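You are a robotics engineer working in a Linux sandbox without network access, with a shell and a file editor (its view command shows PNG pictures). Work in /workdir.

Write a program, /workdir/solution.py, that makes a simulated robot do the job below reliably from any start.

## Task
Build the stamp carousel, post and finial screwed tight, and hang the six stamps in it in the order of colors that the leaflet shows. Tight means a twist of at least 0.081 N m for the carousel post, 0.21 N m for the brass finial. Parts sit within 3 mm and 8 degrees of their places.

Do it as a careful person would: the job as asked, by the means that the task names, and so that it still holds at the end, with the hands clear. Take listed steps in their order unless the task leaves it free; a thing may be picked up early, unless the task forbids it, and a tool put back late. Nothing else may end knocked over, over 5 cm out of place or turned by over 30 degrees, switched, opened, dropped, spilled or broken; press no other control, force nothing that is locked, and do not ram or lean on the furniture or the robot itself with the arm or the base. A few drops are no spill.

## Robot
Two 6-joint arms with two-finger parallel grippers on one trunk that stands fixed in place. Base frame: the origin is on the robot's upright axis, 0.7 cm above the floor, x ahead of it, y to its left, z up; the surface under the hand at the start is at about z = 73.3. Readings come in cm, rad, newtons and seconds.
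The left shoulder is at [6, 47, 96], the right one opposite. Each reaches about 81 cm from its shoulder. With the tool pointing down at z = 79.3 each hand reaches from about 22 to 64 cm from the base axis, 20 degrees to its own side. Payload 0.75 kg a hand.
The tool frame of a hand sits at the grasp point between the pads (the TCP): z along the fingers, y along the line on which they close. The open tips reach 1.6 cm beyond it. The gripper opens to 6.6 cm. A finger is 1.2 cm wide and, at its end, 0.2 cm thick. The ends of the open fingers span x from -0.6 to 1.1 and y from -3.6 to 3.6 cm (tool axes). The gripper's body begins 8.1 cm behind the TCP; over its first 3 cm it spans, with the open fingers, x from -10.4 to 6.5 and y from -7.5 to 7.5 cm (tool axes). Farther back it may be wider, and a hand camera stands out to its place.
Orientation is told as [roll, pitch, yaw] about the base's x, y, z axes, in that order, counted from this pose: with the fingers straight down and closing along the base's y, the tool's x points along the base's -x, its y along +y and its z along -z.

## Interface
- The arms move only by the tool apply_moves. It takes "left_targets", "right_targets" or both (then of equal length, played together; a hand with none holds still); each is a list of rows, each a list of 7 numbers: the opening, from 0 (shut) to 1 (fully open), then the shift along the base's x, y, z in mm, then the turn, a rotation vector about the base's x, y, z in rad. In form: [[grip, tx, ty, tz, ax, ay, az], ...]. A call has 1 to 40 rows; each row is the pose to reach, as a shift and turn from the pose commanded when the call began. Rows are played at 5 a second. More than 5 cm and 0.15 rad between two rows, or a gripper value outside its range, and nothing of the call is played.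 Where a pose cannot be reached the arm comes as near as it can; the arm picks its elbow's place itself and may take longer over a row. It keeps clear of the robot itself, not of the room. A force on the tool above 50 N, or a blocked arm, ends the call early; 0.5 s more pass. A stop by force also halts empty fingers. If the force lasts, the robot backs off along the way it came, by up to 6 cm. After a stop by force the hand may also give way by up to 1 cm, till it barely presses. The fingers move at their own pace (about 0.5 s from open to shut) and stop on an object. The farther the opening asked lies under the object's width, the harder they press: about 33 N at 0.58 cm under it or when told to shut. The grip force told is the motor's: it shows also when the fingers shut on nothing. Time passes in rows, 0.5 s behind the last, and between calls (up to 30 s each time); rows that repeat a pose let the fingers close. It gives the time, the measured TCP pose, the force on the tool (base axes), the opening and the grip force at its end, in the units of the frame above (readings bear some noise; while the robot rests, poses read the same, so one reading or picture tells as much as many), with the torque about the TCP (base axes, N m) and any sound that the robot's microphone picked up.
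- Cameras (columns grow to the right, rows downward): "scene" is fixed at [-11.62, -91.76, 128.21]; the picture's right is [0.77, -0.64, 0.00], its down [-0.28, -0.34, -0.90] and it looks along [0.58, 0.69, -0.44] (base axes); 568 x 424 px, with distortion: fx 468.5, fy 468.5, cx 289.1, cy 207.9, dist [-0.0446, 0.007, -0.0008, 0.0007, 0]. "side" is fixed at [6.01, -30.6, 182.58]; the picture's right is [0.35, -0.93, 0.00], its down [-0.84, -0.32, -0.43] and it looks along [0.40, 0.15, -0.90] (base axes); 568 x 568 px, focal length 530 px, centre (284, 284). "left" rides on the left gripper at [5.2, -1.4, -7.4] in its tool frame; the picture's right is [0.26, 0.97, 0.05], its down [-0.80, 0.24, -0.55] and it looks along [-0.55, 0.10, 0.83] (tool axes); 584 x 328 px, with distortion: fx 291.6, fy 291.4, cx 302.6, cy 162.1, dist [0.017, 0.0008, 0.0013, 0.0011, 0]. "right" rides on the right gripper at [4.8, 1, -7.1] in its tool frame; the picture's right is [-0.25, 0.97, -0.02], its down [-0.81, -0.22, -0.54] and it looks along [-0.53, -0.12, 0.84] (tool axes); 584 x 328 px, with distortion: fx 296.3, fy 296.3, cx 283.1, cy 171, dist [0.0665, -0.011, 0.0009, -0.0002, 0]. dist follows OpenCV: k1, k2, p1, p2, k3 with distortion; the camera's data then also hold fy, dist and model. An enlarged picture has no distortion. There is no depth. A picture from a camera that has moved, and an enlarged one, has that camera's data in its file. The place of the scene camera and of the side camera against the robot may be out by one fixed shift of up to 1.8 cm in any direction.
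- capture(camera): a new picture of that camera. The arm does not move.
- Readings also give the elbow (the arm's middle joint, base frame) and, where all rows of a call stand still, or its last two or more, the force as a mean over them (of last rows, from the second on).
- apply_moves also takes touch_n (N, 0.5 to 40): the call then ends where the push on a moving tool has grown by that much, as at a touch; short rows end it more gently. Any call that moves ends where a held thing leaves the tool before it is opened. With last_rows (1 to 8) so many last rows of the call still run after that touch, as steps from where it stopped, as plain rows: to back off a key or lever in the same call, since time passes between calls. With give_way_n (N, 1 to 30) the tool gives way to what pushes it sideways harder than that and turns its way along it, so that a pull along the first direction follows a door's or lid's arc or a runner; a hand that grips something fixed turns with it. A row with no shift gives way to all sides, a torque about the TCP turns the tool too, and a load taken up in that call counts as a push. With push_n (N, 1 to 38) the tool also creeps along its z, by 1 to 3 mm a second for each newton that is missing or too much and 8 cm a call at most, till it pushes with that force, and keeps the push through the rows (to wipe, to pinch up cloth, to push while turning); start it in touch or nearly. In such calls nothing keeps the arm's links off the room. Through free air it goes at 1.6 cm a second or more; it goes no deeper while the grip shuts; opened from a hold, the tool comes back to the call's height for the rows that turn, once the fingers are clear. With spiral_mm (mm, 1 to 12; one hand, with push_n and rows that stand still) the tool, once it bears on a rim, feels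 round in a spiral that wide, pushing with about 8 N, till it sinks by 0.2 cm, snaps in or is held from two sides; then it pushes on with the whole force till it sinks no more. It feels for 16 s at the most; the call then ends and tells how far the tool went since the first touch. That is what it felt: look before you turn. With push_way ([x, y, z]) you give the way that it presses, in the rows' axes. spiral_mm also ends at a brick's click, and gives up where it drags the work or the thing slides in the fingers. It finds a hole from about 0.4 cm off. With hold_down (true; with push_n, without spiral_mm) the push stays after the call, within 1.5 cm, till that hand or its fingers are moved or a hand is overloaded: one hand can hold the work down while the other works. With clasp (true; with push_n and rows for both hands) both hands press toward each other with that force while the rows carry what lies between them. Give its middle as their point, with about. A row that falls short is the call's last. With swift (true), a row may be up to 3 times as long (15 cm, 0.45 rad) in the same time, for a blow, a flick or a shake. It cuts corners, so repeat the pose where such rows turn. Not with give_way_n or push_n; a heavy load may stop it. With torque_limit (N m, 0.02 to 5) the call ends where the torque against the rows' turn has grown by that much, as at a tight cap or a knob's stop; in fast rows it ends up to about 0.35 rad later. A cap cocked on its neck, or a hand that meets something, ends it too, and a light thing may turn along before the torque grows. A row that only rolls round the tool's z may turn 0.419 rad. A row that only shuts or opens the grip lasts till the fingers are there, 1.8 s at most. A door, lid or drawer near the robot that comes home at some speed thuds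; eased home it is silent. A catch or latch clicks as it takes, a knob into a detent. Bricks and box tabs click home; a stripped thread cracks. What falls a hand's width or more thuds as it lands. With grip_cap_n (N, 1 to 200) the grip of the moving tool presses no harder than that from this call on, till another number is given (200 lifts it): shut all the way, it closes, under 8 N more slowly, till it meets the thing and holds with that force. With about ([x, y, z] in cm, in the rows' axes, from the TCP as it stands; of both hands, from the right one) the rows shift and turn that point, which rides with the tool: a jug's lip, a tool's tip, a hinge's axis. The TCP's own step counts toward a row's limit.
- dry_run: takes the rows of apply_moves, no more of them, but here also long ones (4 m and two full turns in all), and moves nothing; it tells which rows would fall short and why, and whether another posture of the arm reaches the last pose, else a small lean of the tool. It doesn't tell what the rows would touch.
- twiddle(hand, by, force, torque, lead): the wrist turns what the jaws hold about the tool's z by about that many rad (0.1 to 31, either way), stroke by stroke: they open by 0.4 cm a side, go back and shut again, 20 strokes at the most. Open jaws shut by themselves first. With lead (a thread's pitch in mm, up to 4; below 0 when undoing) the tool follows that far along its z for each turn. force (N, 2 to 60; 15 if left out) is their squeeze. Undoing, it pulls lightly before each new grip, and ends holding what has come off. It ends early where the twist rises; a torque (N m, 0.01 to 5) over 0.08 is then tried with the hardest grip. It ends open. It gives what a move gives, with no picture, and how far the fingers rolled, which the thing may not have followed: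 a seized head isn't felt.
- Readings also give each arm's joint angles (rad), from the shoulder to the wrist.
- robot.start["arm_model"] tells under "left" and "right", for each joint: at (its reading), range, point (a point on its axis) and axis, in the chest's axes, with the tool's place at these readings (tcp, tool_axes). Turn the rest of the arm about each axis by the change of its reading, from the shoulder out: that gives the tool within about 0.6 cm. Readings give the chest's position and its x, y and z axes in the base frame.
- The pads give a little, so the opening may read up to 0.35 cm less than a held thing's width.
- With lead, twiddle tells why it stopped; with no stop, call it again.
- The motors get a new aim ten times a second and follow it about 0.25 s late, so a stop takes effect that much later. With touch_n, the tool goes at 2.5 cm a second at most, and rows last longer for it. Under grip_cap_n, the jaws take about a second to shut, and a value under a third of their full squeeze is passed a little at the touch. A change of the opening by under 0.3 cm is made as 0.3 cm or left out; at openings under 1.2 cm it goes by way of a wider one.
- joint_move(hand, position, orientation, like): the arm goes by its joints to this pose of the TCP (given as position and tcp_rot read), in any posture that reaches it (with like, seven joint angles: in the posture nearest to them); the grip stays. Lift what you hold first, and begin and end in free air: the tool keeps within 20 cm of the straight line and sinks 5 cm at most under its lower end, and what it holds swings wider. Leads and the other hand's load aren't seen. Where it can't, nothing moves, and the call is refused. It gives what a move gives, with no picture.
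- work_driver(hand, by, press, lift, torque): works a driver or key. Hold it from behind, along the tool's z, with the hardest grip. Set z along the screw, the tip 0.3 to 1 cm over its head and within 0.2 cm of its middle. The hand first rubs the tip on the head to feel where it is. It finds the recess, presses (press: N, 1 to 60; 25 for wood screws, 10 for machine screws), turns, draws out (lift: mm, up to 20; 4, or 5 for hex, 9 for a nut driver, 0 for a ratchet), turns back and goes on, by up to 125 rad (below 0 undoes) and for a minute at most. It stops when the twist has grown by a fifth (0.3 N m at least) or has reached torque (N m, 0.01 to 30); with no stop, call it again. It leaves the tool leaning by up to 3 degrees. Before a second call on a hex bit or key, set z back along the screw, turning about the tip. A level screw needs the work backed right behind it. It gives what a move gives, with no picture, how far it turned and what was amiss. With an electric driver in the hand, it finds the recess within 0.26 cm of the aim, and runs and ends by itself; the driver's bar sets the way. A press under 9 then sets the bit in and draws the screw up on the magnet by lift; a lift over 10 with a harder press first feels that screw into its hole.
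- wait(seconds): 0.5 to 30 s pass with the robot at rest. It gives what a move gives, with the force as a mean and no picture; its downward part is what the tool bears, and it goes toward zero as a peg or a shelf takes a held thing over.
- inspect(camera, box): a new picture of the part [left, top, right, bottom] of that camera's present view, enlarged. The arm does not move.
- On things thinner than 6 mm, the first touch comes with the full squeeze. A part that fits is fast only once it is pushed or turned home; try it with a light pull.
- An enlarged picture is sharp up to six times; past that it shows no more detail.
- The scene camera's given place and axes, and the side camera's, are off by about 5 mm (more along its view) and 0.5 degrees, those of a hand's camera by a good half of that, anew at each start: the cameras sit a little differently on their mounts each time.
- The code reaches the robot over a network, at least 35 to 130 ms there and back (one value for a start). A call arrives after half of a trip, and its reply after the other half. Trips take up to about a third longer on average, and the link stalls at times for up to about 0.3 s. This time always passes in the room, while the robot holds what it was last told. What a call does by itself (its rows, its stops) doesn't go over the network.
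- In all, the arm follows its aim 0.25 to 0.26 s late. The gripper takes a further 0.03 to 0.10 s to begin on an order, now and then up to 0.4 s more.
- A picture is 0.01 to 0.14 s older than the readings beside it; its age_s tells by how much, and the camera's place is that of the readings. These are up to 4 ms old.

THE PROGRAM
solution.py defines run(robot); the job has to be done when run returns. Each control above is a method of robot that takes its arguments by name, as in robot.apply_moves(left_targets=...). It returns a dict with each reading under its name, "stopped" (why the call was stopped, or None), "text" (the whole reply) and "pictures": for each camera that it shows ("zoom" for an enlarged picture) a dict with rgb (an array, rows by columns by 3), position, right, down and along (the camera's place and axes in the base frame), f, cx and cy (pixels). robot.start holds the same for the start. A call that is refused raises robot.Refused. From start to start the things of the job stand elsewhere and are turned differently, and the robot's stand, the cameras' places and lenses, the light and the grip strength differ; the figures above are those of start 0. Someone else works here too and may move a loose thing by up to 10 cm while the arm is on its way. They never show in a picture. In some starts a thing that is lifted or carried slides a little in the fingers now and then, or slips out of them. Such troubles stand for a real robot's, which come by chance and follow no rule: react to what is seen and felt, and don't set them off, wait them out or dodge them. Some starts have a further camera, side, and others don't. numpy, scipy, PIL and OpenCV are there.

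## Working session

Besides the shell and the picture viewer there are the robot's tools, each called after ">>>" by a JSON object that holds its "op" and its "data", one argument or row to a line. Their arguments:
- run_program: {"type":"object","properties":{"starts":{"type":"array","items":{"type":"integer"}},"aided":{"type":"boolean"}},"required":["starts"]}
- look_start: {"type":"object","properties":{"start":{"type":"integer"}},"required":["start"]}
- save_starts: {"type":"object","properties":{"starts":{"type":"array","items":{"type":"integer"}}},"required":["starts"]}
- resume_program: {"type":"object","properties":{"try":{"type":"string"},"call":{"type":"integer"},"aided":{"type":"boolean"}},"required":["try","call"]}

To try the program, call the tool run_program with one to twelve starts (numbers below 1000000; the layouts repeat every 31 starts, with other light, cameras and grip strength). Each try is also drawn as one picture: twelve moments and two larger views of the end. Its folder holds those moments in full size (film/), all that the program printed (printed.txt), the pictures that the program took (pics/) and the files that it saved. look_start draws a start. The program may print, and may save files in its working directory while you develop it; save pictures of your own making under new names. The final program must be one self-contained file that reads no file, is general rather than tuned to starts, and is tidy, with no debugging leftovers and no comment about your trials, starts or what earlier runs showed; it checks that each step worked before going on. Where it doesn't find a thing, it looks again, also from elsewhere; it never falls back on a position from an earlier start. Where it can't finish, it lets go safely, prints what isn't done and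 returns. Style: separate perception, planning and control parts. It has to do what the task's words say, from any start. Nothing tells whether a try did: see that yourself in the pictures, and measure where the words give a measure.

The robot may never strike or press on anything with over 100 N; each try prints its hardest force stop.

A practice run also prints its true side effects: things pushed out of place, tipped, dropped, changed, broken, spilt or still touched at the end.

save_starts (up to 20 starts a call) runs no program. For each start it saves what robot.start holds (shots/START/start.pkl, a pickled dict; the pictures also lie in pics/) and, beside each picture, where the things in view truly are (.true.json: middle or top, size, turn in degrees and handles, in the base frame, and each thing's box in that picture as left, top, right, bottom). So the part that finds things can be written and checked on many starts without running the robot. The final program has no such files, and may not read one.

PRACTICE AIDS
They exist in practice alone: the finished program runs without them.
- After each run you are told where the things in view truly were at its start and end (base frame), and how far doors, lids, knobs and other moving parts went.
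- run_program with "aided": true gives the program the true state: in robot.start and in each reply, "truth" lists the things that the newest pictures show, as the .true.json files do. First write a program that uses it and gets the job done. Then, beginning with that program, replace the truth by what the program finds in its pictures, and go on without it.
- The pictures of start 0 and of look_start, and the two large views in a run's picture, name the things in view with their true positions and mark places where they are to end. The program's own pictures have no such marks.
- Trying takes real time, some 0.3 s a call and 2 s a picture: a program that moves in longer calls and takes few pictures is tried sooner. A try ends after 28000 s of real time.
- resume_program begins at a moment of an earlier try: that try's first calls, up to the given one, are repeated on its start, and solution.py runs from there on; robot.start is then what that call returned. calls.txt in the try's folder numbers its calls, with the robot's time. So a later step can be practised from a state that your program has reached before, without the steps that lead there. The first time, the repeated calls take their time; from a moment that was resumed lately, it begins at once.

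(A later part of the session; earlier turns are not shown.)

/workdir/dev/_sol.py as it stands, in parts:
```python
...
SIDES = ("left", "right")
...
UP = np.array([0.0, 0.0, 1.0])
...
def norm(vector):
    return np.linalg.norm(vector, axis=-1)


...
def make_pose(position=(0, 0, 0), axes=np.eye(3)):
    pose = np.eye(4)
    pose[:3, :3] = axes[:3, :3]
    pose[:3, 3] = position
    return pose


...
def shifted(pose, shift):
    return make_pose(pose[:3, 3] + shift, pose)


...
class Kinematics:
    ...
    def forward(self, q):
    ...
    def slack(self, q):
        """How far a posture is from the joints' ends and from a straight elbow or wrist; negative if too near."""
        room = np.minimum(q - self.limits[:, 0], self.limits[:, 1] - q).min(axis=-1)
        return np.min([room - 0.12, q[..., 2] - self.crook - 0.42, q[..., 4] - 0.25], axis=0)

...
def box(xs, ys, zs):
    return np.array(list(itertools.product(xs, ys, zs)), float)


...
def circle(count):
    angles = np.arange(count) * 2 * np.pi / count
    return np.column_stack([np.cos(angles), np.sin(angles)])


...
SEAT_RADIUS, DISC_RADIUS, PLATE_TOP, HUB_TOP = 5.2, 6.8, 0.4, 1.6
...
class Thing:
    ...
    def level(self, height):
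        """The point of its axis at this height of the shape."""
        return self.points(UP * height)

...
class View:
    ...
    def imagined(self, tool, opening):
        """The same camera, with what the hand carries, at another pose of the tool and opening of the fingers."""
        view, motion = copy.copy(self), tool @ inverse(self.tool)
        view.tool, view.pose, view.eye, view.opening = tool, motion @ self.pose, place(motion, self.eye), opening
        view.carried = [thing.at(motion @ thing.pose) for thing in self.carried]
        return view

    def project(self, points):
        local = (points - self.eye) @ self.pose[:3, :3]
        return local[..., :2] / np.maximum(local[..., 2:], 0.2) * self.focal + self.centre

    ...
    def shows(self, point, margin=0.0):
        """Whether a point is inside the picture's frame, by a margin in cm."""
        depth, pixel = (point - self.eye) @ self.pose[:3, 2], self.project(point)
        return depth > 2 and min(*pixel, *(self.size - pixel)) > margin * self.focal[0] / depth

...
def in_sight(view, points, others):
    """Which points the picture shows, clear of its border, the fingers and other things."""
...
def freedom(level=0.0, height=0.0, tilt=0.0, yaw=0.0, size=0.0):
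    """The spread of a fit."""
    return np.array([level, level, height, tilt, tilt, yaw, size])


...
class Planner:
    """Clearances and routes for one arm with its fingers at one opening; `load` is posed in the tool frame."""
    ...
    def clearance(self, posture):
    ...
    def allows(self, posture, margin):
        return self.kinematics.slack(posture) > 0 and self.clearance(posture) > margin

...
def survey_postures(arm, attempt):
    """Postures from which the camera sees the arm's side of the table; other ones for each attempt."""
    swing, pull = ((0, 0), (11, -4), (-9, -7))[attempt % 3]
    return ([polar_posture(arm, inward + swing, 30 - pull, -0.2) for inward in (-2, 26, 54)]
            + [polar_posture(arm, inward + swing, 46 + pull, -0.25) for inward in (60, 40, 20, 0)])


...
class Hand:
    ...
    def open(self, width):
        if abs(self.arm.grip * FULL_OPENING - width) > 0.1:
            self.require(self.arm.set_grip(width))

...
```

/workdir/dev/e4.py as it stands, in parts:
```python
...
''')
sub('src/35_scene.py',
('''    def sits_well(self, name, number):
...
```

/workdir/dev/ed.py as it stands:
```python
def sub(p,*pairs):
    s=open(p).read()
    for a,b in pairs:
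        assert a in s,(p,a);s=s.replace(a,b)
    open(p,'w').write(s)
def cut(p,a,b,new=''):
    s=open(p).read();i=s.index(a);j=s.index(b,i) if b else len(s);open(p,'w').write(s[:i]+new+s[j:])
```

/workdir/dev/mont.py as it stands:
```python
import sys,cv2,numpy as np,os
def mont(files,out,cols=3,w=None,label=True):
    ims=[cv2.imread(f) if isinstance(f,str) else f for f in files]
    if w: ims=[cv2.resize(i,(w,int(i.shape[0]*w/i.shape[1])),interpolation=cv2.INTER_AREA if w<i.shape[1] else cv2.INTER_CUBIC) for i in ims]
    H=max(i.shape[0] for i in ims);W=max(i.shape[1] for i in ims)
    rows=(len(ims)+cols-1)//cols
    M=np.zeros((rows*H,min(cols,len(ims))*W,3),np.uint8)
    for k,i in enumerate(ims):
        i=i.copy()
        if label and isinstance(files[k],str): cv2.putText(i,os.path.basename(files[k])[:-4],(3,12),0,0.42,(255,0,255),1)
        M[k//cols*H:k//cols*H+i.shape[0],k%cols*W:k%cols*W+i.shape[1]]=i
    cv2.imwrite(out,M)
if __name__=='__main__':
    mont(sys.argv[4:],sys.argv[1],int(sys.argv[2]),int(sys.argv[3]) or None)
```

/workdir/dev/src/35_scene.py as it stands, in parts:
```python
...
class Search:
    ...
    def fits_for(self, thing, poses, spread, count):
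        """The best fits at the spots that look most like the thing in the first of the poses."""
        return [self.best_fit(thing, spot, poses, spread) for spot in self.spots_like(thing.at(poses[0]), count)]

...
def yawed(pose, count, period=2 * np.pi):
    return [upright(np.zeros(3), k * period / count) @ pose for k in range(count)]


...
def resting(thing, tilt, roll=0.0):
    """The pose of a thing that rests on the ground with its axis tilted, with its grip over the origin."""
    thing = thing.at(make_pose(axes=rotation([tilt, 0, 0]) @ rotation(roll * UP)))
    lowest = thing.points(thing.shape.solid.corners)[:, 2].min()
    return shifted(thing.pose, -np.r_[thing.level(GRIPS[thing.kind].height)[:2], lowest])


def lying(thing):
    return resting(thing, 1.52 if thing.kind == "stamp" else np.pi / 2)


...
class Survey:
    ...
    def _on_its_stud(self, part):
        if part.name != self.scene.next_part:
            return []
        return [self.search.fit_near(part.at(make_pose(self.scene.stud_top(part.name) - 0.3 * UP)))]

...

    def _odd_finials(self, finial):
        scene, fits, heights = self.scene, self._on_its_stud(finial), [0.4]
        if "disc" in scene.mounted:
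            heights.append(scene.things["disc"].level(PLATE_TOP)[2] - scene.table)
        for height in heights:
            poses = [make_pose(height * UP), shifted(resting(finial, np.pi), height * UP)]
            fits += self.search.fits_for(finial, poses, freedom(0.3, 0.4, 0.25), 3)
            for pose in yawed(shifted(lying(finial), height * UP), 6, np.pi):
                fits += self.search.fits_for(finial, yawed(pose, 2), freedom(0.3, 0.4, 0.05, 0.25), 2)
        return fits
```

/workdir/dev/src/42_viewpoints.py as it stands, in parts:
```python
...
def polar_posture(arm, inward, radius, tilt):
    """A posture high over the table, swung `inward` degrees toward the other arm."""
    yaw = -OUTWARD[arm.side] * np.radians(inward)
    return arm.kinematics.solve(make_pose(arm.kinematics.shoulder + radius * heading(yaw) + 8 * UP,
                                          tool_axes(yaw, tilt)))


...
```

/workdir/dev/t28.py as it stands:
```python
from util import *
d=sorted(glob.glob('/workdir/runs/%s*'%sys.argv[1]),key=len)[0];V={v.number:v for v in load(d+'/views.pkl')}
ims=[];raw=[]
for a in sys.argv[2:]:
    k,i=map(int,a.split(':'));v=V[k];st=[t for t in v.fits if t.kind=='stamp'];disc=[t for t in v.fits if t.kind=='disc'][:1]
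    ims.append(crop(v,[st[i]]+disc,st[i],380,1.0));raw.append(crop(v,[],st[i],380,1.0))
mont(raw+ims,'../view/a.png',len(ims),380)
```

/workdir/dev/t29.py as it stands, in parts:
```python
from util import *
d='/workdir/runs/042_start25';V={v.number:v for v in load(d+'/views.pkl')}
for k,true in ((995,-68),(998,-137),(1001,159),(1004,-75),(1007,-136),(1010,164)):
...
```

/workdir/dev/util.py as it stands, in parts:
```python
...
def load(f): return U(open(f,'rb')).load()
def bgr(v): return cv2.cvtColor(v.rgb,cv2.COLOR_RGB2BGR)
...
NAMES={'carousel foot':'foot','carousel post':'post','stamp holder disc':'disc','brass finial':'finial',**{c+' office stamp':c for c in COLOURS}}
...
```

```bash
cd /workdir/dev && grep -n "finial\|TROUBLE\|STEP\|SURVEY\|^\[[0-9]*\] cal" ../runs/043_start31/log.txt | cut -c1-160 | head -70
```

```text
1:[1] STEP read the leaflet cpu 0
2:[68] cal 0.16 [ 61.74 -10.1   84.56] [-0.3 -0.   0.8  0.9 -0.4  0.8 -0.4 -3.  -0.8] [ 0.6  0.4  0.2 -1.8  0.3 -3.2 -0.3  1.9 -2.4]
3:[69] STEP get the foot into reach cpu 6
24:[115]    accept 0 finial [0.32 0.29 0.16]
28:[115]    accept 0 finial [0.32 0.29 0.16]
29:[115] SURVEY missing ['finial'] table 73.2 s 0.9960558122772998 
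60:[159]    accept 0 finial [0.34 0.27 0.16]
64:[159]    accept 0 finial [0.34 0.27 0.16]
65:[159] SURVEY missing ['finial'] table 73.2 s 0.9960558122772998 
96:[203]    accept 1 finial [0.48 0.43 0.43 0.37 0.29 0.26]
100:[203]    accept 0 finial [0.48 0.43 0.43 0.37 0.29 0.26]
101:[203] SURVEY missing [] table 73.2 s 0.9960558122772998 
112:      finial p[ 56.41 -50.4   73.57] lean[45.98 33.15] yaw126 s0.996 vsT [288 -55  -8] Tyaw 45 tilt 0
134:[230] STEP screw the post tight cpu 364
226:[420] STEP put the disc on cpu 365
256:[453] STEP screw the finial tight cpu 366
257:[453] HOP finial right tilt 101 cost 6.8 [ 47.2  -45.95  75.15] False
259:[457]    fit q0.08 s1.0 finial p[ 56.92 -50.22  73.59] lean[46.37 32.56] yaw125 s0.996 d [5.2 1.7 0.1] vsT [293 -54  -8] Tyaw 45 tilt 0
260:[457]    fit q0.09 s1.0 finial p[ 56.84 -51.7   73.52] lean[46.42 32.45] yaw125 s0.996 d [  4.4 -13.1  -0.5] vsT [293 -68  -8] Tyaw 45 tilt 0
261:[457]    fit q0.08 s1.0 finial p[ 56.98 -50.23  74.04] lean[37.25 23.55] yaw124 s0.996 d [-1.  -1.6 -0.4] vsT [292 -55  -8] Tyaw 45 tilt 0
262:[457]    fit q0.09 s1.0 finial p[ 57.36 -50.52  73.9 ] lean[20.08 43.4 ] yaw144 s0.996 d [-0.2 -1.1 -0.8] vsT [293 -55  -8] Tyaw 45 tilt 0
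263:[457]    fit q0.06 s1.0 finial p[ 57.25 -50.46  73.56] lean[24.86 50.  ] yaw153 s0.996 d [-0.5  0.7 -1. ] vsT [293 -53  -9] Tyaw 45 tilt 0
264:[457]    fit q0.05 s1.0 finial p[ 57.12 -50.29  73.24] lean[32.58 46.02] yaw145 s0.996 d [-0.4  1.7 -0.2] vsT [293 -52  -8] Tyaw 45 tilt 0
265:[457]    fit q0.04 s1.0 finial p[ 57.13 -49.8   73.11] lean[45.45 33.39] yaw126 s0.996 d [ 1.9  4.4 -1.6] vsT [295 -49  -9] Tyaw 45 tilt 0
266:[457]    fit q0.10 s1.0 finial p[ 57.14 -49.77  73.25] lean[55.43 14.49] yaw105 s0.996 d [ 3.8  1.4 -1.9] vsT [297 -52 -10] Tyaw 45 tilt 0
267:[457]    fit q0.09 s1.0 finial p[ 56.92 -49.84  73.61] lean[55.02  5.58] yaw97 s0.996 d [ 1.5 -0.8 -0.9] vsT [295 -54  -9] Tyaw 45 tilt 0
268:[457]    fit q0.10 s1.0 finial p[ 56.81 -49.98  73.91] lean[50.85 10.16] yaw105 s0.996 d [-0.4 -1.5  0.5] vsT [293 -55  -7] Tyaw 45 tilt 0
269:[457] TROUBLE the finial is not where it was seen
289:[505]    accept 0 finial [0.22 0.2  0.16 0.06]
291:[505]    accept 0 finial [0.22 0.2  0.16 0.06]
292:[505] SURVEY missing ['finial'] table 73.2 s 0.9960558122772998 
321:[549]    accept 0 finial [0.46 0.43 0.27 0.1  0.06]
323:[549]    accept 0 finial [0.46 0.43 0.27 0.1  0.06]
324:[549] SURVEY missing ['finial'] table 73.2 s 0.9960558122772998 
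353:[593]    accept 0 finial [0.54 0.48 0.48 0.42 0.4  0.31 0.28 0.06]
355:[593]    accept 0 finial [0.54 0.48 0.48 0.42 0.4  0.31 0.28 0.06]
356:[593] SURVEY missing ['finial'] table 73.2 s 0.9960558122772998 
367:[593] TROUBLE not found: the finial
386:[639]    accept 0 finial [0.45 0.45 0.4  0.38 0.11 0.05]
388:[639]    accept 1 finial [0.45 0.45 0.4  0.38 0.11 0.05]
389:[639] SURVEY missing [] table 73.2 s 0.9960558122772998 
400:      finial p[22.18 28.39 87.84] lean[-57.3    0.12] yaw-90 s0.996 vsT [-72 727 136] Tyaw 45 tilt 0
401:[639] HOP finial left tilt 101 cost 6.6 [30.93 19.13 75.18] False
403:[643]    fit q0.03 s1.0 finial p[21.38 28.49 87.84] lean[-57.28  -1.34] yaw-89 s0.996 d [-7.9  0.8  0. ] vsT [-80 728 137] Tyaw 45 tilt 0
404:[643]    fit q0.24 s1.0 finial p[19.15 27.61 87.46] lean[-57.26   0.01] yaw-90 s0.996 d [-30.3  -7.8  -3.6] vsT [-102  719  133] Tyaw 45 tilt 0
405:[643]    fit q0.05 s1.0 finial p[20.87 28.5  88.31] lean[-49.66  -2.89] yaw-88 s0.996 d [-3.8 -0.2 -0.4] vsT [-84 727 136] Tyaw 45 tilt 0
406:[643]    fit q0.04 s1.0 finial p[20.81 28.62 88.17] lean[-46.75 -20.35] yaw-69 s0.996 d [-3.9 -2.  -1.4] vsT [-84 726 135] Tyaw 45 tilt 0
407:[643]    fit q0.04 s1.0 finial p[20.69 28.77 87.84] lean[-49.33 -29.1 ] yaw-59 s0.996 d [-5.5 -2.1  0.1] vsT [-86 726 137] Tyaw 45 tilt 0
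408:[643]    fit q0.03 s1.0 finial p[20.83 28.59 87.5 ] lean[-49.19 -20.2 ] yaw-69 s0.996 d [-4.2 -2.3  0.2] vsT [-84 725 137] Tyaw 45 tilt 0
409:[643]    fit q0.06 s1.0 finial p[20.83 28.53 87.36] lean[-53.51  -1.25] yaw-88 s0.996 d [-4.8  0.3 -1.4] vsT [-85 728 135] Tyaw 45 tilt 0
410:[643]    fit q0.04 s1.0 finial p[21.05 28.42 87.49] lean[-51.82  19.15] yaw-109 s0.996 d [-2.4  2.8 -0.9] vsT [-82 731 136] Tyaw 45 tilt 0
411:[643]    fit q0.02 s1.0 finial p[21.17 28.08 87.85] lean[-51.02  25.8 ] yaw-117 s0.996 d [-1.   0.6 -0.7] vsT [-81 728 136] Tyaw 45 tilt 0
412:[643]    fit q0.07 s1.0 finial p[20.7  28.76 88.18] lean[-50.56  19.54] yaw-109 s0.996 d [-5.7  6.3  0. ] vsT [-86 734 137] Tyaw 45 tilt 0
413:[643] TROUBLE the finial is not where it was seen
433:[691]    accept 0 finial [0.4  0.21 0.17 0.  ]
435:[691]    accept 0 finial [0.4  0.21 0.17 0.  ]
436:[691] SURVEY missing ['finial'] table 73.2 s 0.9960558122772998 
465:[735]    accept 0 finial [0.53 0.52 0.48 0.36 0.26 0.26 0.02]
467:[735]    accept 0 finial [0.53 0.52 0.48 0.36 0.26 0.26 0.02]
468:[735] SURVEY missing ['finial'] table 73.2 s 0.9960558122772998 
497:[779]    accept 0 finial [0.53 0.52 0.3  0.29 0.25 0.21]
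499:[779]    accept 0 finial [0.53 0.52 0.3  0.29 0.25 0.21]
500:[779] SURVEY missing ['finial'] table 73.2 s 0.9960558122772998 
511:[779] TROUBLE not found: the finial
530:[825]    accept 0 finial [0.51 0.3  0.23 0.19 0.02]
532:[825]    accept 0 finial [0.51 0.3  0.23 0.19 0.02]
533:[825] SURVEY missing ['finial'] table 73.2 s 0.9960558122772998 
562:[869]    accept 0 finial [0.49 0.36 0.28 0.26 0.22]
564:[869]    accept 0 finial [0.49 0.36 0.28 0.26 0.22]
565:[869] SURVEY missing ['finial'] table 73.2 s 0.9960558122772998 
```

```bash
cd /workdir/dev && for s in 32 33 34 37 38; do echo == $s; awk '/look the carousel/{f=1} f' ../runs/043_start$s/log.txt | grep "SITS\|TROUBLE" | sed 's/  */ /g;s/\[ /[/g;s/dz [-0-9.]* //;s/ tilt 0//' | cut -c1-100; done | head -70
```

```text
== 32
[822] SITS True [-0.1 2. -1.4] [0. 0. 4.] TRUE tan 0.5 rad 2.9 yaw -2 tilt 1
[825] SITS False [-0. -0.3 -1. ] [0. 0. 8.5] TRUE tan 0.7 rad 0.1 yaw 8
[828] SITS False [-0.5 -0.1 -0.8] [0. 0. 9.] TRUE tan 0.1 rad 0.6 yaw 9
[831] SITS True [-0.6 0.3 1.4] [0. 0. 3.5] TRUE tan -0.0 rad -0.2 yaw 3
[834] SITS True [-0.2 0.2 1.2] [0. 0. 3.] TRUE tan -0.1 rad -0.5 yaw 3
[837] SITS True [0.6 -0.3 -0.5] [0. 0. 0.] TRUE tan 1.1 rad -0.4 yaw -1
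[863] SITS True [-0.5 0.3 -1.9] [-0.2 0. -1.2] TRUE tan 0.3 rad 0.4 yaw -2
[890] SITS True [-0. 0.1 -0.6] [-0.1 0.1 -0.3] TRUE tan 0.1 rad 0.6 yaw 0
[895] SITS True [0.2 2. -1. ] [0. 0. -1.5] TRUE tan 0.1 rad 2.5 yaw -2 tilt 1
[899] SITS True [-0.4 -0.8 -2.1] [0. 0. -1.5] TRUE tan 0.3 rad 0.4 yaw -2
[902] SITS True [-0.4 0. -0.2] [0. 0. 0.] TRUE tan 0.1 rad 0.6 yaw 0
[905] SITS True [-0.3 0.3 1.6] [0. 0. 3.5] TRUE tan 0.0 rad 0.3 yaw 3
[908] SITS True [-0.1 0.3 1.4] [0. 0. 3.] TRUE tan -0.5 rad -0.1 yaw 3
[911] SITS True [0.6 -0.3 -0.4] [0. 0. 0.] TRUE tan 1.1 rad -0.4 yaw -1
== 33
[947] SITS True [-0.2 -0.3 -0.7] [0. 0. 4.] TRUE tan -0.3 rad -0.6 yaw 4
[950] SITS False [0.2 0.4 -0.4] [0. 0. -10.] TRUE tan 0.4 rad 0.9 yaw -10
[953] SITS True [0.1 -0.1 -0.8] [0. 0. 1.5] TRUE tan 0.2 rad 0.5 yaw 1
[956] SITS True [0.1 1.6 0.1] [0. 0. 2.5] TRUE tan -0.5 rad 2.4 yaw 2
[959] SITS True [0. 0.1 0. ] [0. 0. 0.] TRUE tan -1.0 rad 0.4 yaw 0
[963] SITS False [0.4 -0.2 0.4] [0. 0. 8.5] TRUE tan -0.6 rad -0.1 yaw 4
[989] SITS True [-0.4 -0.2 0.1] [0.2 0.1 -0.4] TRUE tan -0.0 rad -0.1 yaw 0
[1017] SITS True [-0.5 0.2 -0.1] [-0.2 0.2 0.4] TRUE tan -0.6 rad -0.1 yaw 1
[1023] SITS True [-0.3 -0.2 -0.4] [0. 0. 4.] TRUE tan -0.3 rad -0.6 yaw 4
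[1026] SITS True [-0.3 -0.1 -0.1] [0. 0. 0.] TRUE tan -0.0 rad -0.1 yaw 0
[1029] SITS True [0.3 0.1 -0.7] [0. 0. 1.5] TRUE tan 0.2 rad 0.5 yaw 1
[1032] SITS True [0.1 1.3 0.2] [0. 0. 1.5] TRUE tan -0.5 rad 1.4 yaw 2
[1035] SITS True [0. 0.1 0.2] [0. 0. 0.] TRUE tan -1.0 rad 0.4 yaw 0
[1038] SITS True [-0.2 0.1 0.2] [0. 0. 1.5] TRUE tan -0.6 rad -0.1 yaw 1
== 34
[807] SITS False [-0.7 0.1 -0.7] [0. 0. -6.5] TRUE tan -0.4 rad 0.6 yaw -7
[810] SITS False [-0.3 0.5 -1.6] [0. 0. 6.5] TRUE tan 0.2 rad 1.0 yaw 6
[813] SITS False [0.2 0.2 0.2] [0. 0. 10.] TRUE tan 0.1 rad 0.6 yaw 10
[816] SITS True [0.8 -0. 0.7] [0. 0. 0.] TRUE tan 0.7 rad -0.2 yaw -1
[819] SITS False [-0.1 -0.2 -0. ] [0. 0. 9.] TRUE tan 0.7 rad -0.3 yaw 9
[822] SITS True [0.1 0.3 0.3] [0. 0. 0.] TRUE tan 1.5 rad 0.4 yaw 0
[853] SITS True [-0.2 1.2 -1.2] [0.1 -0.2 0. ] TRUE tan 0.5 rad 0.8 yaw -1
[880] SITS True [-0.3 0.3 -1.3] [-0.1 -0.1 0.7] TRUE tan -1.1 rad 0.1 yaw -0
[904] SITS True [-0.4 -0.4 -0.4] [0.1 0. -0.4] TRUE tan -0.2 rad -0.2 yaw -1
[932] SITS True [0.6 -0.3 0.1] [0.2 -0.1 -0.3] TRUE tan -0.2 rad -0.3 yaw 0
[938] SITS True [0.6 0.3 -1. ] [0. 0. 0.] TRUE tan -0.4 rad 0.8 yaw 0
[942] SITS True [0.1 -0.3 -1.1] [0. 0. 0.] TRUE tan -1.1 rad 0.1 yaw -0
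[945] SITS True [-0.4 -0.1 -0.1] [0. 0. 0.] TRUE tan -1.5 rad -0.0 yaw -1
[948] SITS True [0.7 -0.1 0.8] [0. 0. 0.] TRUE tan -0.2 rad -0.2 yaw 0
[951] SITS True [0.5 -0.2 0.1] [0. 0. 0.] TRUE tan -0.2 rad -0.3 yaw 0
[954] SITS True [0. 0.3 0.3] [0. 0. 0.] TRUE tan 0.6 rad 0.4 yaw 1
== 37
[896] SITS True [0.5 -0.2 -0.5] [0. 0. 0.] TRUE tan -0.3 rad -0.2 yaw 0
[899] SITS True [-0.1 -0.4 -1. ] [0. 0. 4.] TRUE tan -0.1 rad 0.5 yaw 4
[902] SITS True [-0.1 0.6 -0.3] [0. 0. 1.5] TRUE tan -1.3 rad 1.2 yaw 1
[905] SITS True [0.2 0.2 0. ] [0. 0. 3.] TRUE tan -0.3 rad -0.2 yaw 4
[908] SITS True [-0.1 0. 0.4] [0. 0. 0.] TRUE tan -0.7 rad -0.3 yaw 1
[911] SITS True [0. -0.3 -0.4] [0. 0. 4.5] TRUE tan -0.4 rad -0.6 yaw 5
== 38
[804] SITS True [0.4 -0. -0.9] [0. 0. 0.] TRUE tan 0.6 rad -0.4 yaw -1
[807] SITS True [-0.2 -0.1 -0.8] [0. 0. 1.5] TRUE tan 0.8 rad 0.8 yaw 2
[810] SITS True [-0.2 -0.2 -0.7] [0. 0. 4.5] TRUE tan -0.3 rad 0.4 yaw 5
[813] SITS True [-0.5 1.1 -0.6] [0. 0. 0.] TRUE tan -0.5 rad 1.5 yaw 0
[816] SITS True [0.4 0.3 -0. ] [0. 0. 4.] TRUE tan 0.4 rad -0.1 yaw 4
[819] SITS False [-0.1 0.7 -0.5] [0. 0. 9.5] TRUE tan -0.3 rad 0.4 yaw 10
[844] SITS True [0.1 -0. -0.7] [0.2 0.1 -0. ] TRUE tan 0.2 rad -0.4 yaw 1
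[849] SITS True [0.5 -0. -0.8] [0. 0. 0.] TRUE tan 0.6 rad -0.4 yaw 0
[852] SITS True [0.1 -0.1 -0.9] [0. 0. 1.] TRUE tan 0.8 rad 0.8 yaw 2
[855] SITS True [-0.3 -0.1 -0.5] [0. 0. 4.5] TRUE tan -0.3 rad 0.4 yaw 5
[858] SITS True [-0.5 1.1 -0.5] [0. 0. 0.] TRUE tan -0.5 rad 1.5 yaw 0
[861] SITS True [0.4 0.3 0.5] [0. 0. 4.] TRUE tan -0.5 rad 0.3 yaw 4
[864] SITS True [0.2 0.3 -0.4] [0. 0. 0.] TRUE tan 0.2 rad -0.4 yaw 1
```

```bash
cd /workdir/dev && cat src/42_viewpoints.py; cat > t30.py <<'E'
from util import *
d='/workdir/runs/043_start31';V=[v for v in load(d+'/views.pkl') if 69<v.number<=203]
P=np.array([28.4,-44.3,74.2]);ims=[]
for v in V:
    v.carried=[]
    s=v.shows(P,-2);print(v.number,v.side,v.eye,s,in_sight(v,P[None],[]),v.project(P) if s else '',round(norm(P-v.eye)))
    if s:
        im=bgr(v);cv2.circle(im,tuple(v.project(P).astype(int)),25,(255,0,255),1);cv2.putText(im,'%d %s'%(v.number,v.side),(4,16),0,.55,(255,0,255),2);ims.append(im)
mont(ims[:9],'../view/a.png',3,520)
E
OMP_NUM_THREADS=1 python3 t30.py | grep right
```

```text
# ======================================================================================
# Planning: where to look from
# ======================================================================================

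def polar_posture(arm, inward, radius, tilt):
    """A posture high over the table, swung `inward` degrees toward the other arm."""
    yaw = -OUTWARD[arm.side] * np.radians(inward)
    return arm.kinematics.solve(make_pose(arm.kinematics.shoulder + radius * heading(yaw) + 8 * UP,
                                          tool_axes(yaw, tilt)))


def rest_posture(arm):
    return polar_posture(arm, -5, 26, 0.1)


def survey_postures(arm, attempt):
    """Postures from which the camera sees the arm's side of the table; other ones for each attempt."""
    swing, pull = ((0, 0), (11, -4), (-9, -7))[attempt % 3]
    return ([polar_posture(arm, inward + swing, 30 - pull, -0.2) for inward in (-2, 26, 54)]
            + [polar_posture(arm, inward + swing, 46 + pull, -0.25) for inward in (60, 40, 20, 0)])


def leaflet_postures(arm, attempt, count=10):
    """Postures, as unlike as can be, from which the camera looks across the table; other ones for each attempt."""
    dice = np.random.default_rng(attempt)
    spot = np.array([70.0, (0, -20, 20)[attempt % 3], arm.kinematics.shoulder[2] - 9])
    eyes = dice.uniform([22, -8, 100], [44, 35, 120], (2000, 3)) * [1, OUTWARD[arm.side], 1]
    along = unit(spot + dice.uniform(-4, 4, eyes.shape) - eyes)
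    right = unit(np.cross(UP, along))
    cameras = np.tile(np.eye(4), (len(eyes), 1, 1))
    cameras[:, :3, 3] = eyes
    cameras[:, :3, :3] = (np.dstack([right, np.cross(along, right), along])
                          @ axis_turns(2, dice.uniform(-1.6, 1.6, len(eyes))) @ rotation([-0.12, 0, 0]))
    tools = cameras @ inverse(arm.mount)
    postures = arm.kinematics.solve(tools)
    lowest = (tools[:, 2, :3] @ hand_solid(FULL_OPENING).corners.T).min(axis=1) + tools[:, 2, 3]
    postures = postures[(arm.kinematics.slack(postures) > 0.05) & (postures[:, 4] > 0.3)
                        & (lowest > arm.kinematics.shoulder[2]) & (tools[:, 0, 3] < spot[0] - 20)]
    chosen = [rest_posture(arm)]
    for _ in range(count):
        gaps = norm((postures[:, None] - np.array(chosen)) * [2, 1, 1, 1, 1, 1]).min(axis=1)
        chosen.append(postures[gaps.argmax()])
    for k in range(1, count):
        chosen[k:] = sorted(chosen[k:], key=lambda posture, last=chosen[k - 1]: norm(posture - last))
    return chosen[1:]


96 right [ 32.34 -47.24 112.4 ] False [False]  39
99 right [ 29.36 -34.9  112.48] False [False]  39
102 right [ 20.96 -25.32 112.37] False [False]  43
105 right [ 26.71  -9.66 112.6 ] False [False]  52
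108 right [ 38.21 -19.05 112.42] False [False]  47
111 right [ 45.92 -31.73 112.71] False [False]  44
114 right [ 48.8  -46.23 112.42] False [False]  43
140 right [ 35.89 -41.59 112.44] False [False]  39
143 right [ 29.84 -28.3  112.18] False [False]  41
146 right [ 18.13 -19.13 112.16] False [False]  47
149 right [ 17.9  -10.17 112.52] False [False]  52
152 right [ 29.78 -16.52 112.53] False [False]  47
155 right [ 38.82 -26.43 112.62] False [False]  44
158 right [ 43.9  -38.88 112.6 ] False [False]  42
184 right [ 38.75 -52.68 112.31] False [False]  40
187 right [ 37.61 -36.59 112.46] False [False]  40
190 right [ 29.1  -23.1  112.44] False [False]  44
193 right [ 27.93 -18.79 112.49] False [False]  46
196 right [ 36.21 -27.88 112.54] False [False]  42
199 right [ 41.01 -39.49 112.51] False [False]  41
202 right [ 41.51 -51.82 112.38] False [False]  41
```

View /workdir/view/a.png

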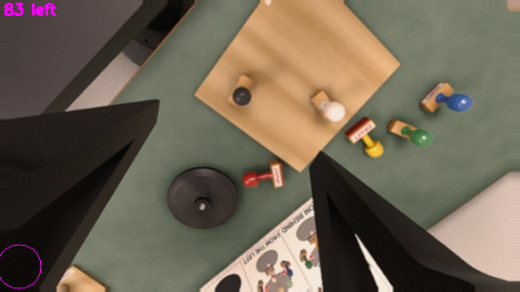

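```bash
cd /workdir/dev && sed -n 1,60p src/50_arm.py; cat > t31.py <<'E'
from util import *
import json
P=[]
for f in glob.glob('/workdir/shots/*/pics/*.true.json'):
    J=json.load(open(f));J=J if isinstance(J,list) else J.get('things',J.get('truth'))
    P+=[(*t['centre'][:2],list(NAMES).index(t['name'])) for t in J if t['name'] in NAMES]
P=np.unique(np.array(P),axis=0);print(P.min(0),P.max(0))
V=load('/workdir/runs/043_start31/views.pkl')
class A: pass
arms=[]
for side in SIDES:
    v=[v for v in V if v.side==side and v.number>69][0];v.carried=[];a=A();a.side=side;a.kinematics=v.errors.kinematics;a.mount=v.mount;a.v=v;arms.append(a)
xs,ys=np.arange(14,80,1.),np.arange(-75,65,1.);G=box(xs,ys,[74.2]);ims=[]
for att in range(3):
    C=np.zeros(len(G))
    for a in arms:
        pl=Planner(a.kinematics,np.zeros((0,3)),74.)
        Q=survey_postures(a,att);print(att,a.side,np.array([a.kinematics.slack(q) for q in Q]),np.array([pl.clearance(q) for q in Q]).round(1))
        for q in Q:
            if not pl.allows(q,2.5): continue
            w=a.v.imagined(a.kinematics.forward(q),6.6);C+=in_sight(w,G,[])&(norm(G-w.eye)<60)
    im=np.array([(0,0,160),(0,140,255),(120,230,230),(120,200,120),(60,140,60)],np.uint8)[np.minimum(C,4).astype(int)].reshape(len(xs),-1,3)[::-1,::-1]
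    im=cv2.resize(im,None,fx=5,fy=5,interpolation=0)
    for x,y,k in P: cv2.circle(im,(int((64.5-y)*5),int((79.5-x)*5)),2,(255,0,0) if k==3 else (0,0,0),-1)
    ims.append(im)
mont(ims,'../view/a.png',2,700)
E
OMP_NUM_THREADS=1 python3 t31.py
```

```text
# ======================================================================================
# Control: one arm
# ======================================================================================

class Link:
    """The line to the robot; keeps the newest readings."""

    def __init__(self, robot):
        self.robot = robot
        self.readings = robot.start

    def call(self, name, **arguments):
        try:
            reply = getattr(self.robot, name)(**arguments)
        except self.robot.Refused as refusal:
            raise Trouble(f"{name} was refused: {refusal}") from refusal
        if "clock" in reply:
            self.readings = reply
        return reply


class Arm:
    """Moves one arm in true coordinates, allowing for the sag and the friction of its joints.

    `aim` is what the motors were last told; `lead` is how far each joint's aim is into its band of friction.
    """

    SAG = np.array([0, 18.5, 9, 45, 20, 0]) / 1000          # rad for each unit of gravity's torque
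    BAND = np.array([2.8, 6.5, 3, 2, 3, 3.2]) / 1000        # rad by which a moving joint trails
    LOADED_BAND = np.array([0, 9.5, 6, 9, 6, 0]) / 1000     # more of that for each unit of torque
    SOFTNESS = np.array([6, 7.1, 4, 18, 9, 50]) / 1000      # rad by which a joint gives way to 1 N m
    MAX_ROWS = 40

    def __init__(self, link, side):
        start = link.readings
        self.link, self.side = link, side
        self.kinematics = Kinematics(start["arm_model"][side], np.round(start["chest position"], 1))
        self.errors = ArmErrors(self.kinematics)
        at = np.array(start["arm_model"][side]["at"])[Kinematics.JOINTS]
        self.mount = inverse(self.kinematics.forward(at)) @ stated_pose(start["pictures"][side])
        self.grip = 1.0
        self.lead = np.zeros(6)
        self.aim = self.posture + self._give(self.posture)[0]
        self.free_moves = 0
        self.tried = []

    def read(self, name):
        return np.array(self.link.readings[f"{self.side}_{name}"])

    @property
    def motors(self):
        return self.read("joint angles")[Kinematics.JOINTS]

    @property
    def opening(self):
        return float(self.read("gripper_width"))

    @property
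    def pose_as_read(self):
        axes = Rotation.from_euler("xyz", self.read("tcp_rot")).as_matrix() @ tool_axes(0.0)
[ 19.5 -59.5   0. ] [69.6 45.3  9. ]
0 left [0.4  0.4  0.4  0.07 0.07 0.07 0.07] [6. 6. 6. 6. 6. 6. 6.]
0 right [0.4  0.4  0.4  0.07 0.07 0.07 0.07] [6. 6. 6. 6. 6. 6. 6.]
1 left [0.37 0.37 0.37 0.19 0.19 0.19 0.19] [6. 6. 6. 6. 6. 6. 6.]
1 right [0.37 0.37 0.37 0.19 0.19 0.19 0.19] [6. 6. 6. 6. 6. 6. 6.]
2 left [0.34 0.34 0.34 0.25 0.25 0.25 0.25] [6. 6. 6. 6. 6. 6. 6.]
2 right [0.34 0.34 0.34 0.25 0.25 0.25 0.25] [6. 6. 6. 6. 6. 6. 6.]
```

View /workdir/view/a.png

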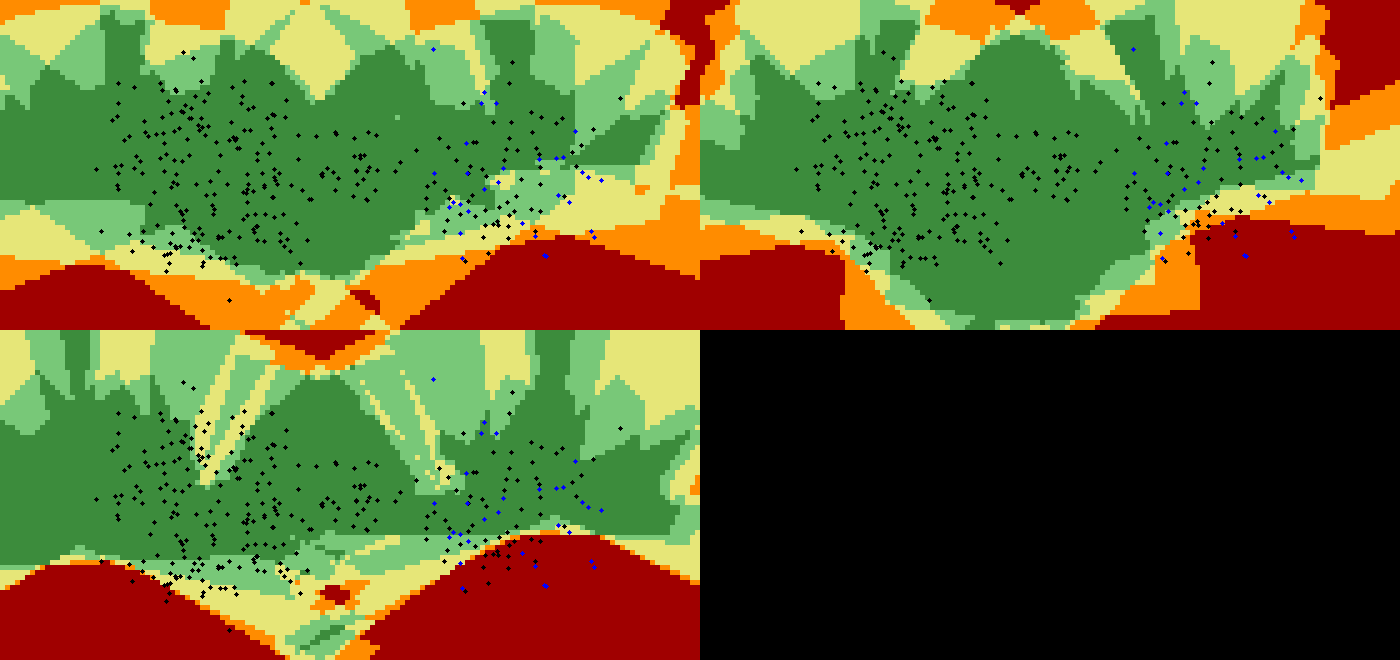

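```bash
cd /workdir/dev && python3 - <<'E'
from ed import *
cut('src/42_viewpoints.py','    swing, pull = ','\n\ndef leaflet_postures','''    swing, pull = ((0, 0), (11, 3), (-10, -3))[attempt % 3]
    return ([polar_posture(arm, inward + swing, 23 + pull, -0.3) for inward in (-12, 18, 48)]
            + [polar_posture(arm, inward + swing, 31 - pull, -0.2) for inward in (54, 26, -4)]
            + [polar_posture(arm, inward + swing, 46 - abs(pull), -0.25) for inward in (0, 20, 40, 60)])
''')
E
OMP_NUM_THREADS=1 python3 t31.py
```

```text
[ 19.5 -59.5   0. ] [69.6 45.3  9. ]
0 left [0.33 0.33 0.33 0.39 0.39 0.39 0.07 0.07 0.07 0.07] [6. 6. 6. 6. 6. 6. 6. 6. 6. 6.]
0 right [0.33 0.33 0.33 0.39 0.39 0.39 0.07 0.07 0.07 0.07] [6. 6. 6. 6. 6. 6. 6. 6. 6. 6.]
1 left [0.32 0.32 0.32 0.41 0.41 0.41 0.17 0.17 0.17 0.17] [6. 6. 6. 6. 6. 6. 6. 6. 6. 6.]
1 right [0.32 0.32 0.32 0.41 0.41 0.41 0.17 0.17 0.17 0.17] [6. 6. 6. 6. 6. 6. 6. 6. 6. 6.]
2 left [0.32 0.32 0.32 0.37 0.37 0.37 0.17 0.17 0.17 0.17] [6. 6. 6. 6. 6. 6. 6. 6. 6. 6.]
2 right [0.32 0.32 0.32 0.37 0.37 0.37 0.17 0.17 0.17 0.17] [6. 6. 6. 6. 6. 6. 6. 6. 6. 6.]
```

View /workdir/view/a.png

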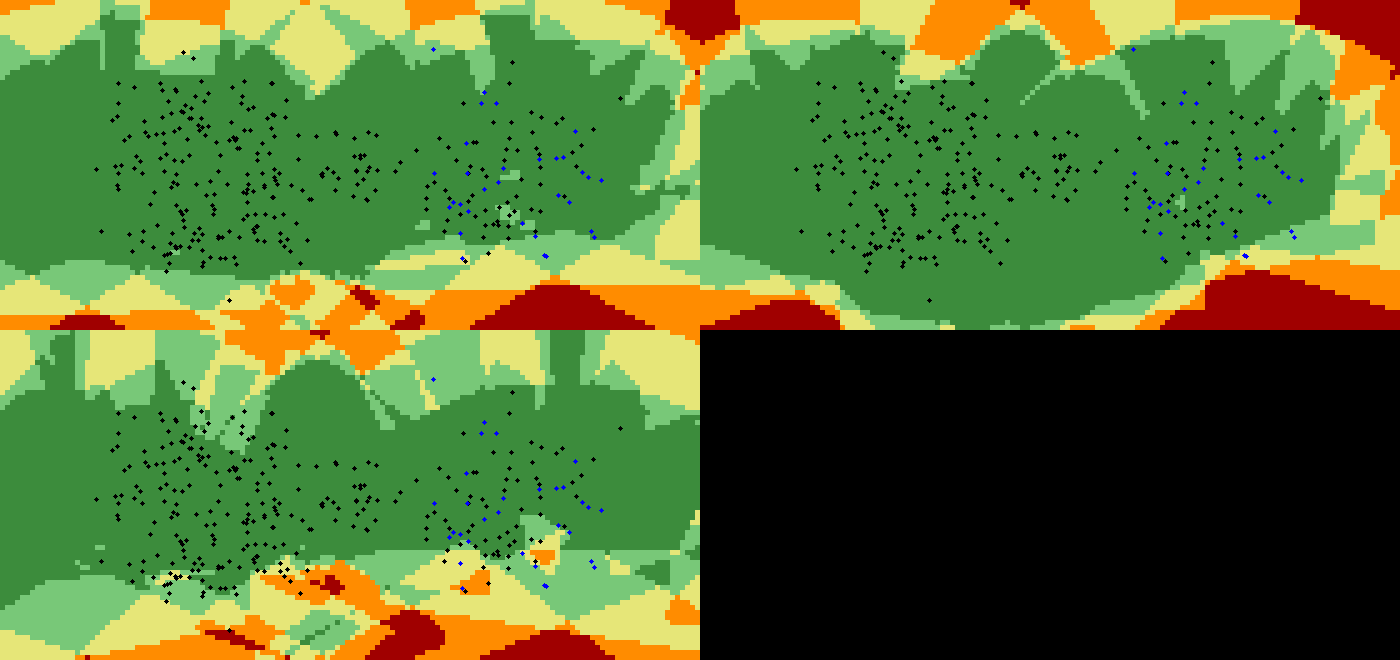

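```bash
cd /workdir/dev && python3 - <<'E'
from ed import *
cut('src/42_viewpoints.py','    swing, pull = ','\n\ndef leaflet_postures','''    swing, pull = ((0, 0), (10, 2), (-10, -2))[attempt % 3]
    return ([polar_posture(arm, inward + swing, 21.5 + pull, -0.3) for inward in (-12, 18, 48)]
            + [polar_posture(arm, inward + swing, 31 + pull, -0.2) for inward in (60, 40, 14, -12)]
            + [polar_posture(arm, inward + swing, 46 - 2 * abs(pull), -0.25) for inward in (0, 20, 40, 60)])
''')
cut('src/35_scene.py','    def _odd_finials(self, finial):',None,'''    def _tumbled_finials(self, finial, height):
        poses = [make_pose(height * UP), shifted(resting(finial, np.pi), height * UP)]
        fits = self.search.fits_for(finial, poses, freedom(0.3, 0.4, 0.25), 3)
        for pose in yawed(shifted(lying(finial), height * UP), 6, np.pi):
            fits += self.search.fits_for(finial, yawed(pose, 2), freedom(0.3, 0.4, 0.05, 0.25), 2)
        return fits

    def _odd_finials(self, finial):
        fits = self._on_its_stud(finial) + self._tumbled_finials(finial, 0.4)
        if "disc" in self.scene.mounted:
            plate = self.scene.things["disc"].level(PLATE_TOP)
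            fits += [fit for fit in self._tumbled_finials(finial, plate[2] - self.scene.table)
                     if norm(fit.thing.middle - plate) < DISC_RADIUS]
        return fits


''')
E
OMP_NUM_THREADS=1 python3 t31.py | head -3; cp ../view/a.png ../view/b.png
grep -h "SITS" ../runs/03[5-9]*/log.txt ../runs/04*/log.txt | python3 -c "
import sys,re,numpy as np
R=np.array([[*map(float,m.group(1).split()),float(m.group(2)),float(m.group(3))] for m in (re.search(r'SITS \w+ \[(.*?)\].*tan (\S+) rad (\S+)',l) for l in sys.stdin) if m])
print(len(R),R.mean(0).round(2),R.std(0).round(2));print(R[(R[:,4]>1.6)|(R[:,1]>1.2)][:,[0,1,4]].tolist())"
OMP_NUM_THREADS=1 python3 t28.py 043_start32 822:0 895:0; cp ../view/a.png ../view/c.png; OMP_NUM_THREADS=1 python3 t28.py 043_start33 963:0 956:0; python3 -c "
import cv2,numpy as np;cv2.imwrite('../view/a.png',np.hstack([cv2.imread('../view/c.png'),cv2.imread('../view/a.png')]))"
```

```text
[ 19.5 -59.5   0. ] [69.6 45.3  9. ]
0 left [0.32 0.32 0.32 0.39 0.39 0.39 0.39 0.07 0.07 0.07 0.07] [6. 6. 6. 6. 6. 6. 6. 6. 6. 6. 6.]
0 right [0.32 0.32 0.32 0.39 0.39 0.39 0.39 0.07 0.07 0.07 0.07] [6. 6. 6. 6. 6. 6. 6. 6. 6. 6. 6.]
307 [ 0.02  0.13 -0.47  0.01  0.32] [0.47 0.58 0.64 0.6  0.69]
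[[0.6, 1.4, 1.6], [-0.2, 1.4, 0.8], [-0.2, 0.7, 1.9], [-0.2, 1.5, 0.8], [-1.0, 1.5, 0.4], [0.1, 0.8, 1.7], [-0.2, 1.3, 1.4], [-0.0, 1.5, 1.7], [-0.1, 1.6, 1.5], [0.1, 1.3, 1.5], [1.3, 1.6, 1.4], [-0.2, 1.3, 2.5], [-0.8, 1.3, 2.5], [0.7, 0.7, 1.7], [-0.8, 0.0, 1.7], [0.2, 1.5, 0.0], [1.0, 1.5, 3.4], [-0.1, 2.0, 2.9], [0.2, 2.0, 2.5], [0.0, 1.4, 1.4], [0.1, 1.6, 2.4], [0.1, 1.3, 1.4]]
```

View /workdir/view/a.png

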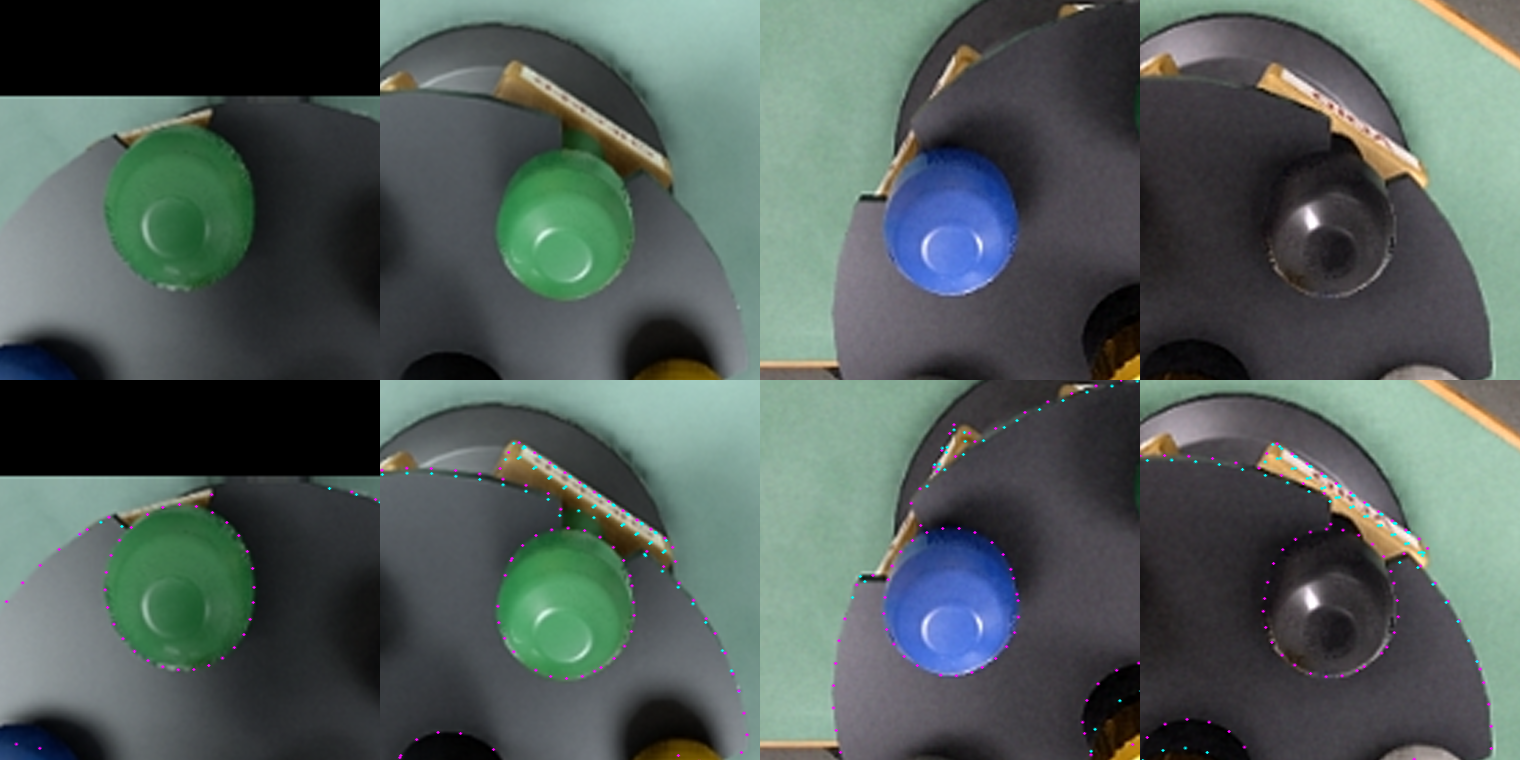

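>>> {"op": "save_starts", "data": {
  "starts": [64,65,66,67,68,69,70,71,72,73,74,75,76,77,78,79,80,81,82,83]
}}

```text
shots/64: start.pkl, pics/000_scene.true.json, pics/000_right.true.json, pics/000_left.true.json, pics/000_side.true.json
shots/65: start.pkl, pics/000_scene.true.json, pics/000_right.true.json, pics/000_left.true.json, pics/000_side.true.json
shots/66: start.pkl, pics/000_scene.true.json, pics/000_right.true.json, pics/000_left.true.json, pics/000_side.true.json
shots/67: start.pkl, pics/000_scene.true.json, pics/000_right.true.json, pics/000_left.true.json, pics/000_side.true.json
shots/68: start.pkl, pics/000_scene.true.json, pics/000_right.true.json, pics/000_left.true.json, pics/000_side.true.json
shots/69: start.pkl, pics/000_scene.true.json, pics/000_right.true.json, pics/000_left.true.json, pics/000_side.true.json
shots/70: start.pkl, pics/000_scene.true.json, pics/000_right.true.json, pics/000_left.true.json, pics/000_side.true.json
shots/71: start.pkl, pics/000_scene.true.json, pics/000_right.true.json, pics/000_left.true.json, pics/000_side.true.json
shots/72: start.pkl, pics/000_scene.true.json, pics/000_right.true.json, pics/000_left.true.json, pics/000_side.true.json
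shots/73: start.pkl, pics/000_scene.true.json, pics/000_right.true.json, pics/000_left.true.json, pics/000_side.true.json
shots/74: start.pkl, pics/000_scene.true.json, pics/000_right.true.json, pics/000_left.true.json, pics/000_side.true.json
shots/75: start.pkl, pics/000_scene.true.json, pics/000_right.true.json, pics/000_left.true.json, pics/000_side.true.json
shots/76: start.pkl, pics/000_scene.true.json, pics/000_right.true.json, pics/000_left.true.json, pics/000_side.true.json
shots/77: start.pkl, pics/000_scene.true.json, pics/000_right.true.json, pics/000_left.true.json, pics/000_side.true.json
shots/78: start.pkl, pics/000_scene.true.json, pics/000_right.true.json, pics/000_left.true.json, pics/000_side.true.json
shots/79: start.pkl, pics/000_scene.true.json, pics/000_right.true.json, pics/000_left.true.json, pics/000_side.true.json
shots/80: start.pkl, pics/000_scene.true.json, pics/000_right.true.json, pics/000_left.true.json, pics/000_side.true.json
shots/81: start.pkl, pics/000_scene.true.json, pics/000_right.true.json, pics/000_left.true.json, pics/000_side.true.json
shots/82: start.pkl, pics/000_scene.true.json, pics/000_right.true.json, pics/000_left.true.json, pics/000_side.true.json
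shots/83: start.pkl, pics/000_scene.true.json, pics/000_right.true.json, pics/000_left.true.json, pics/000_side.true.json
```

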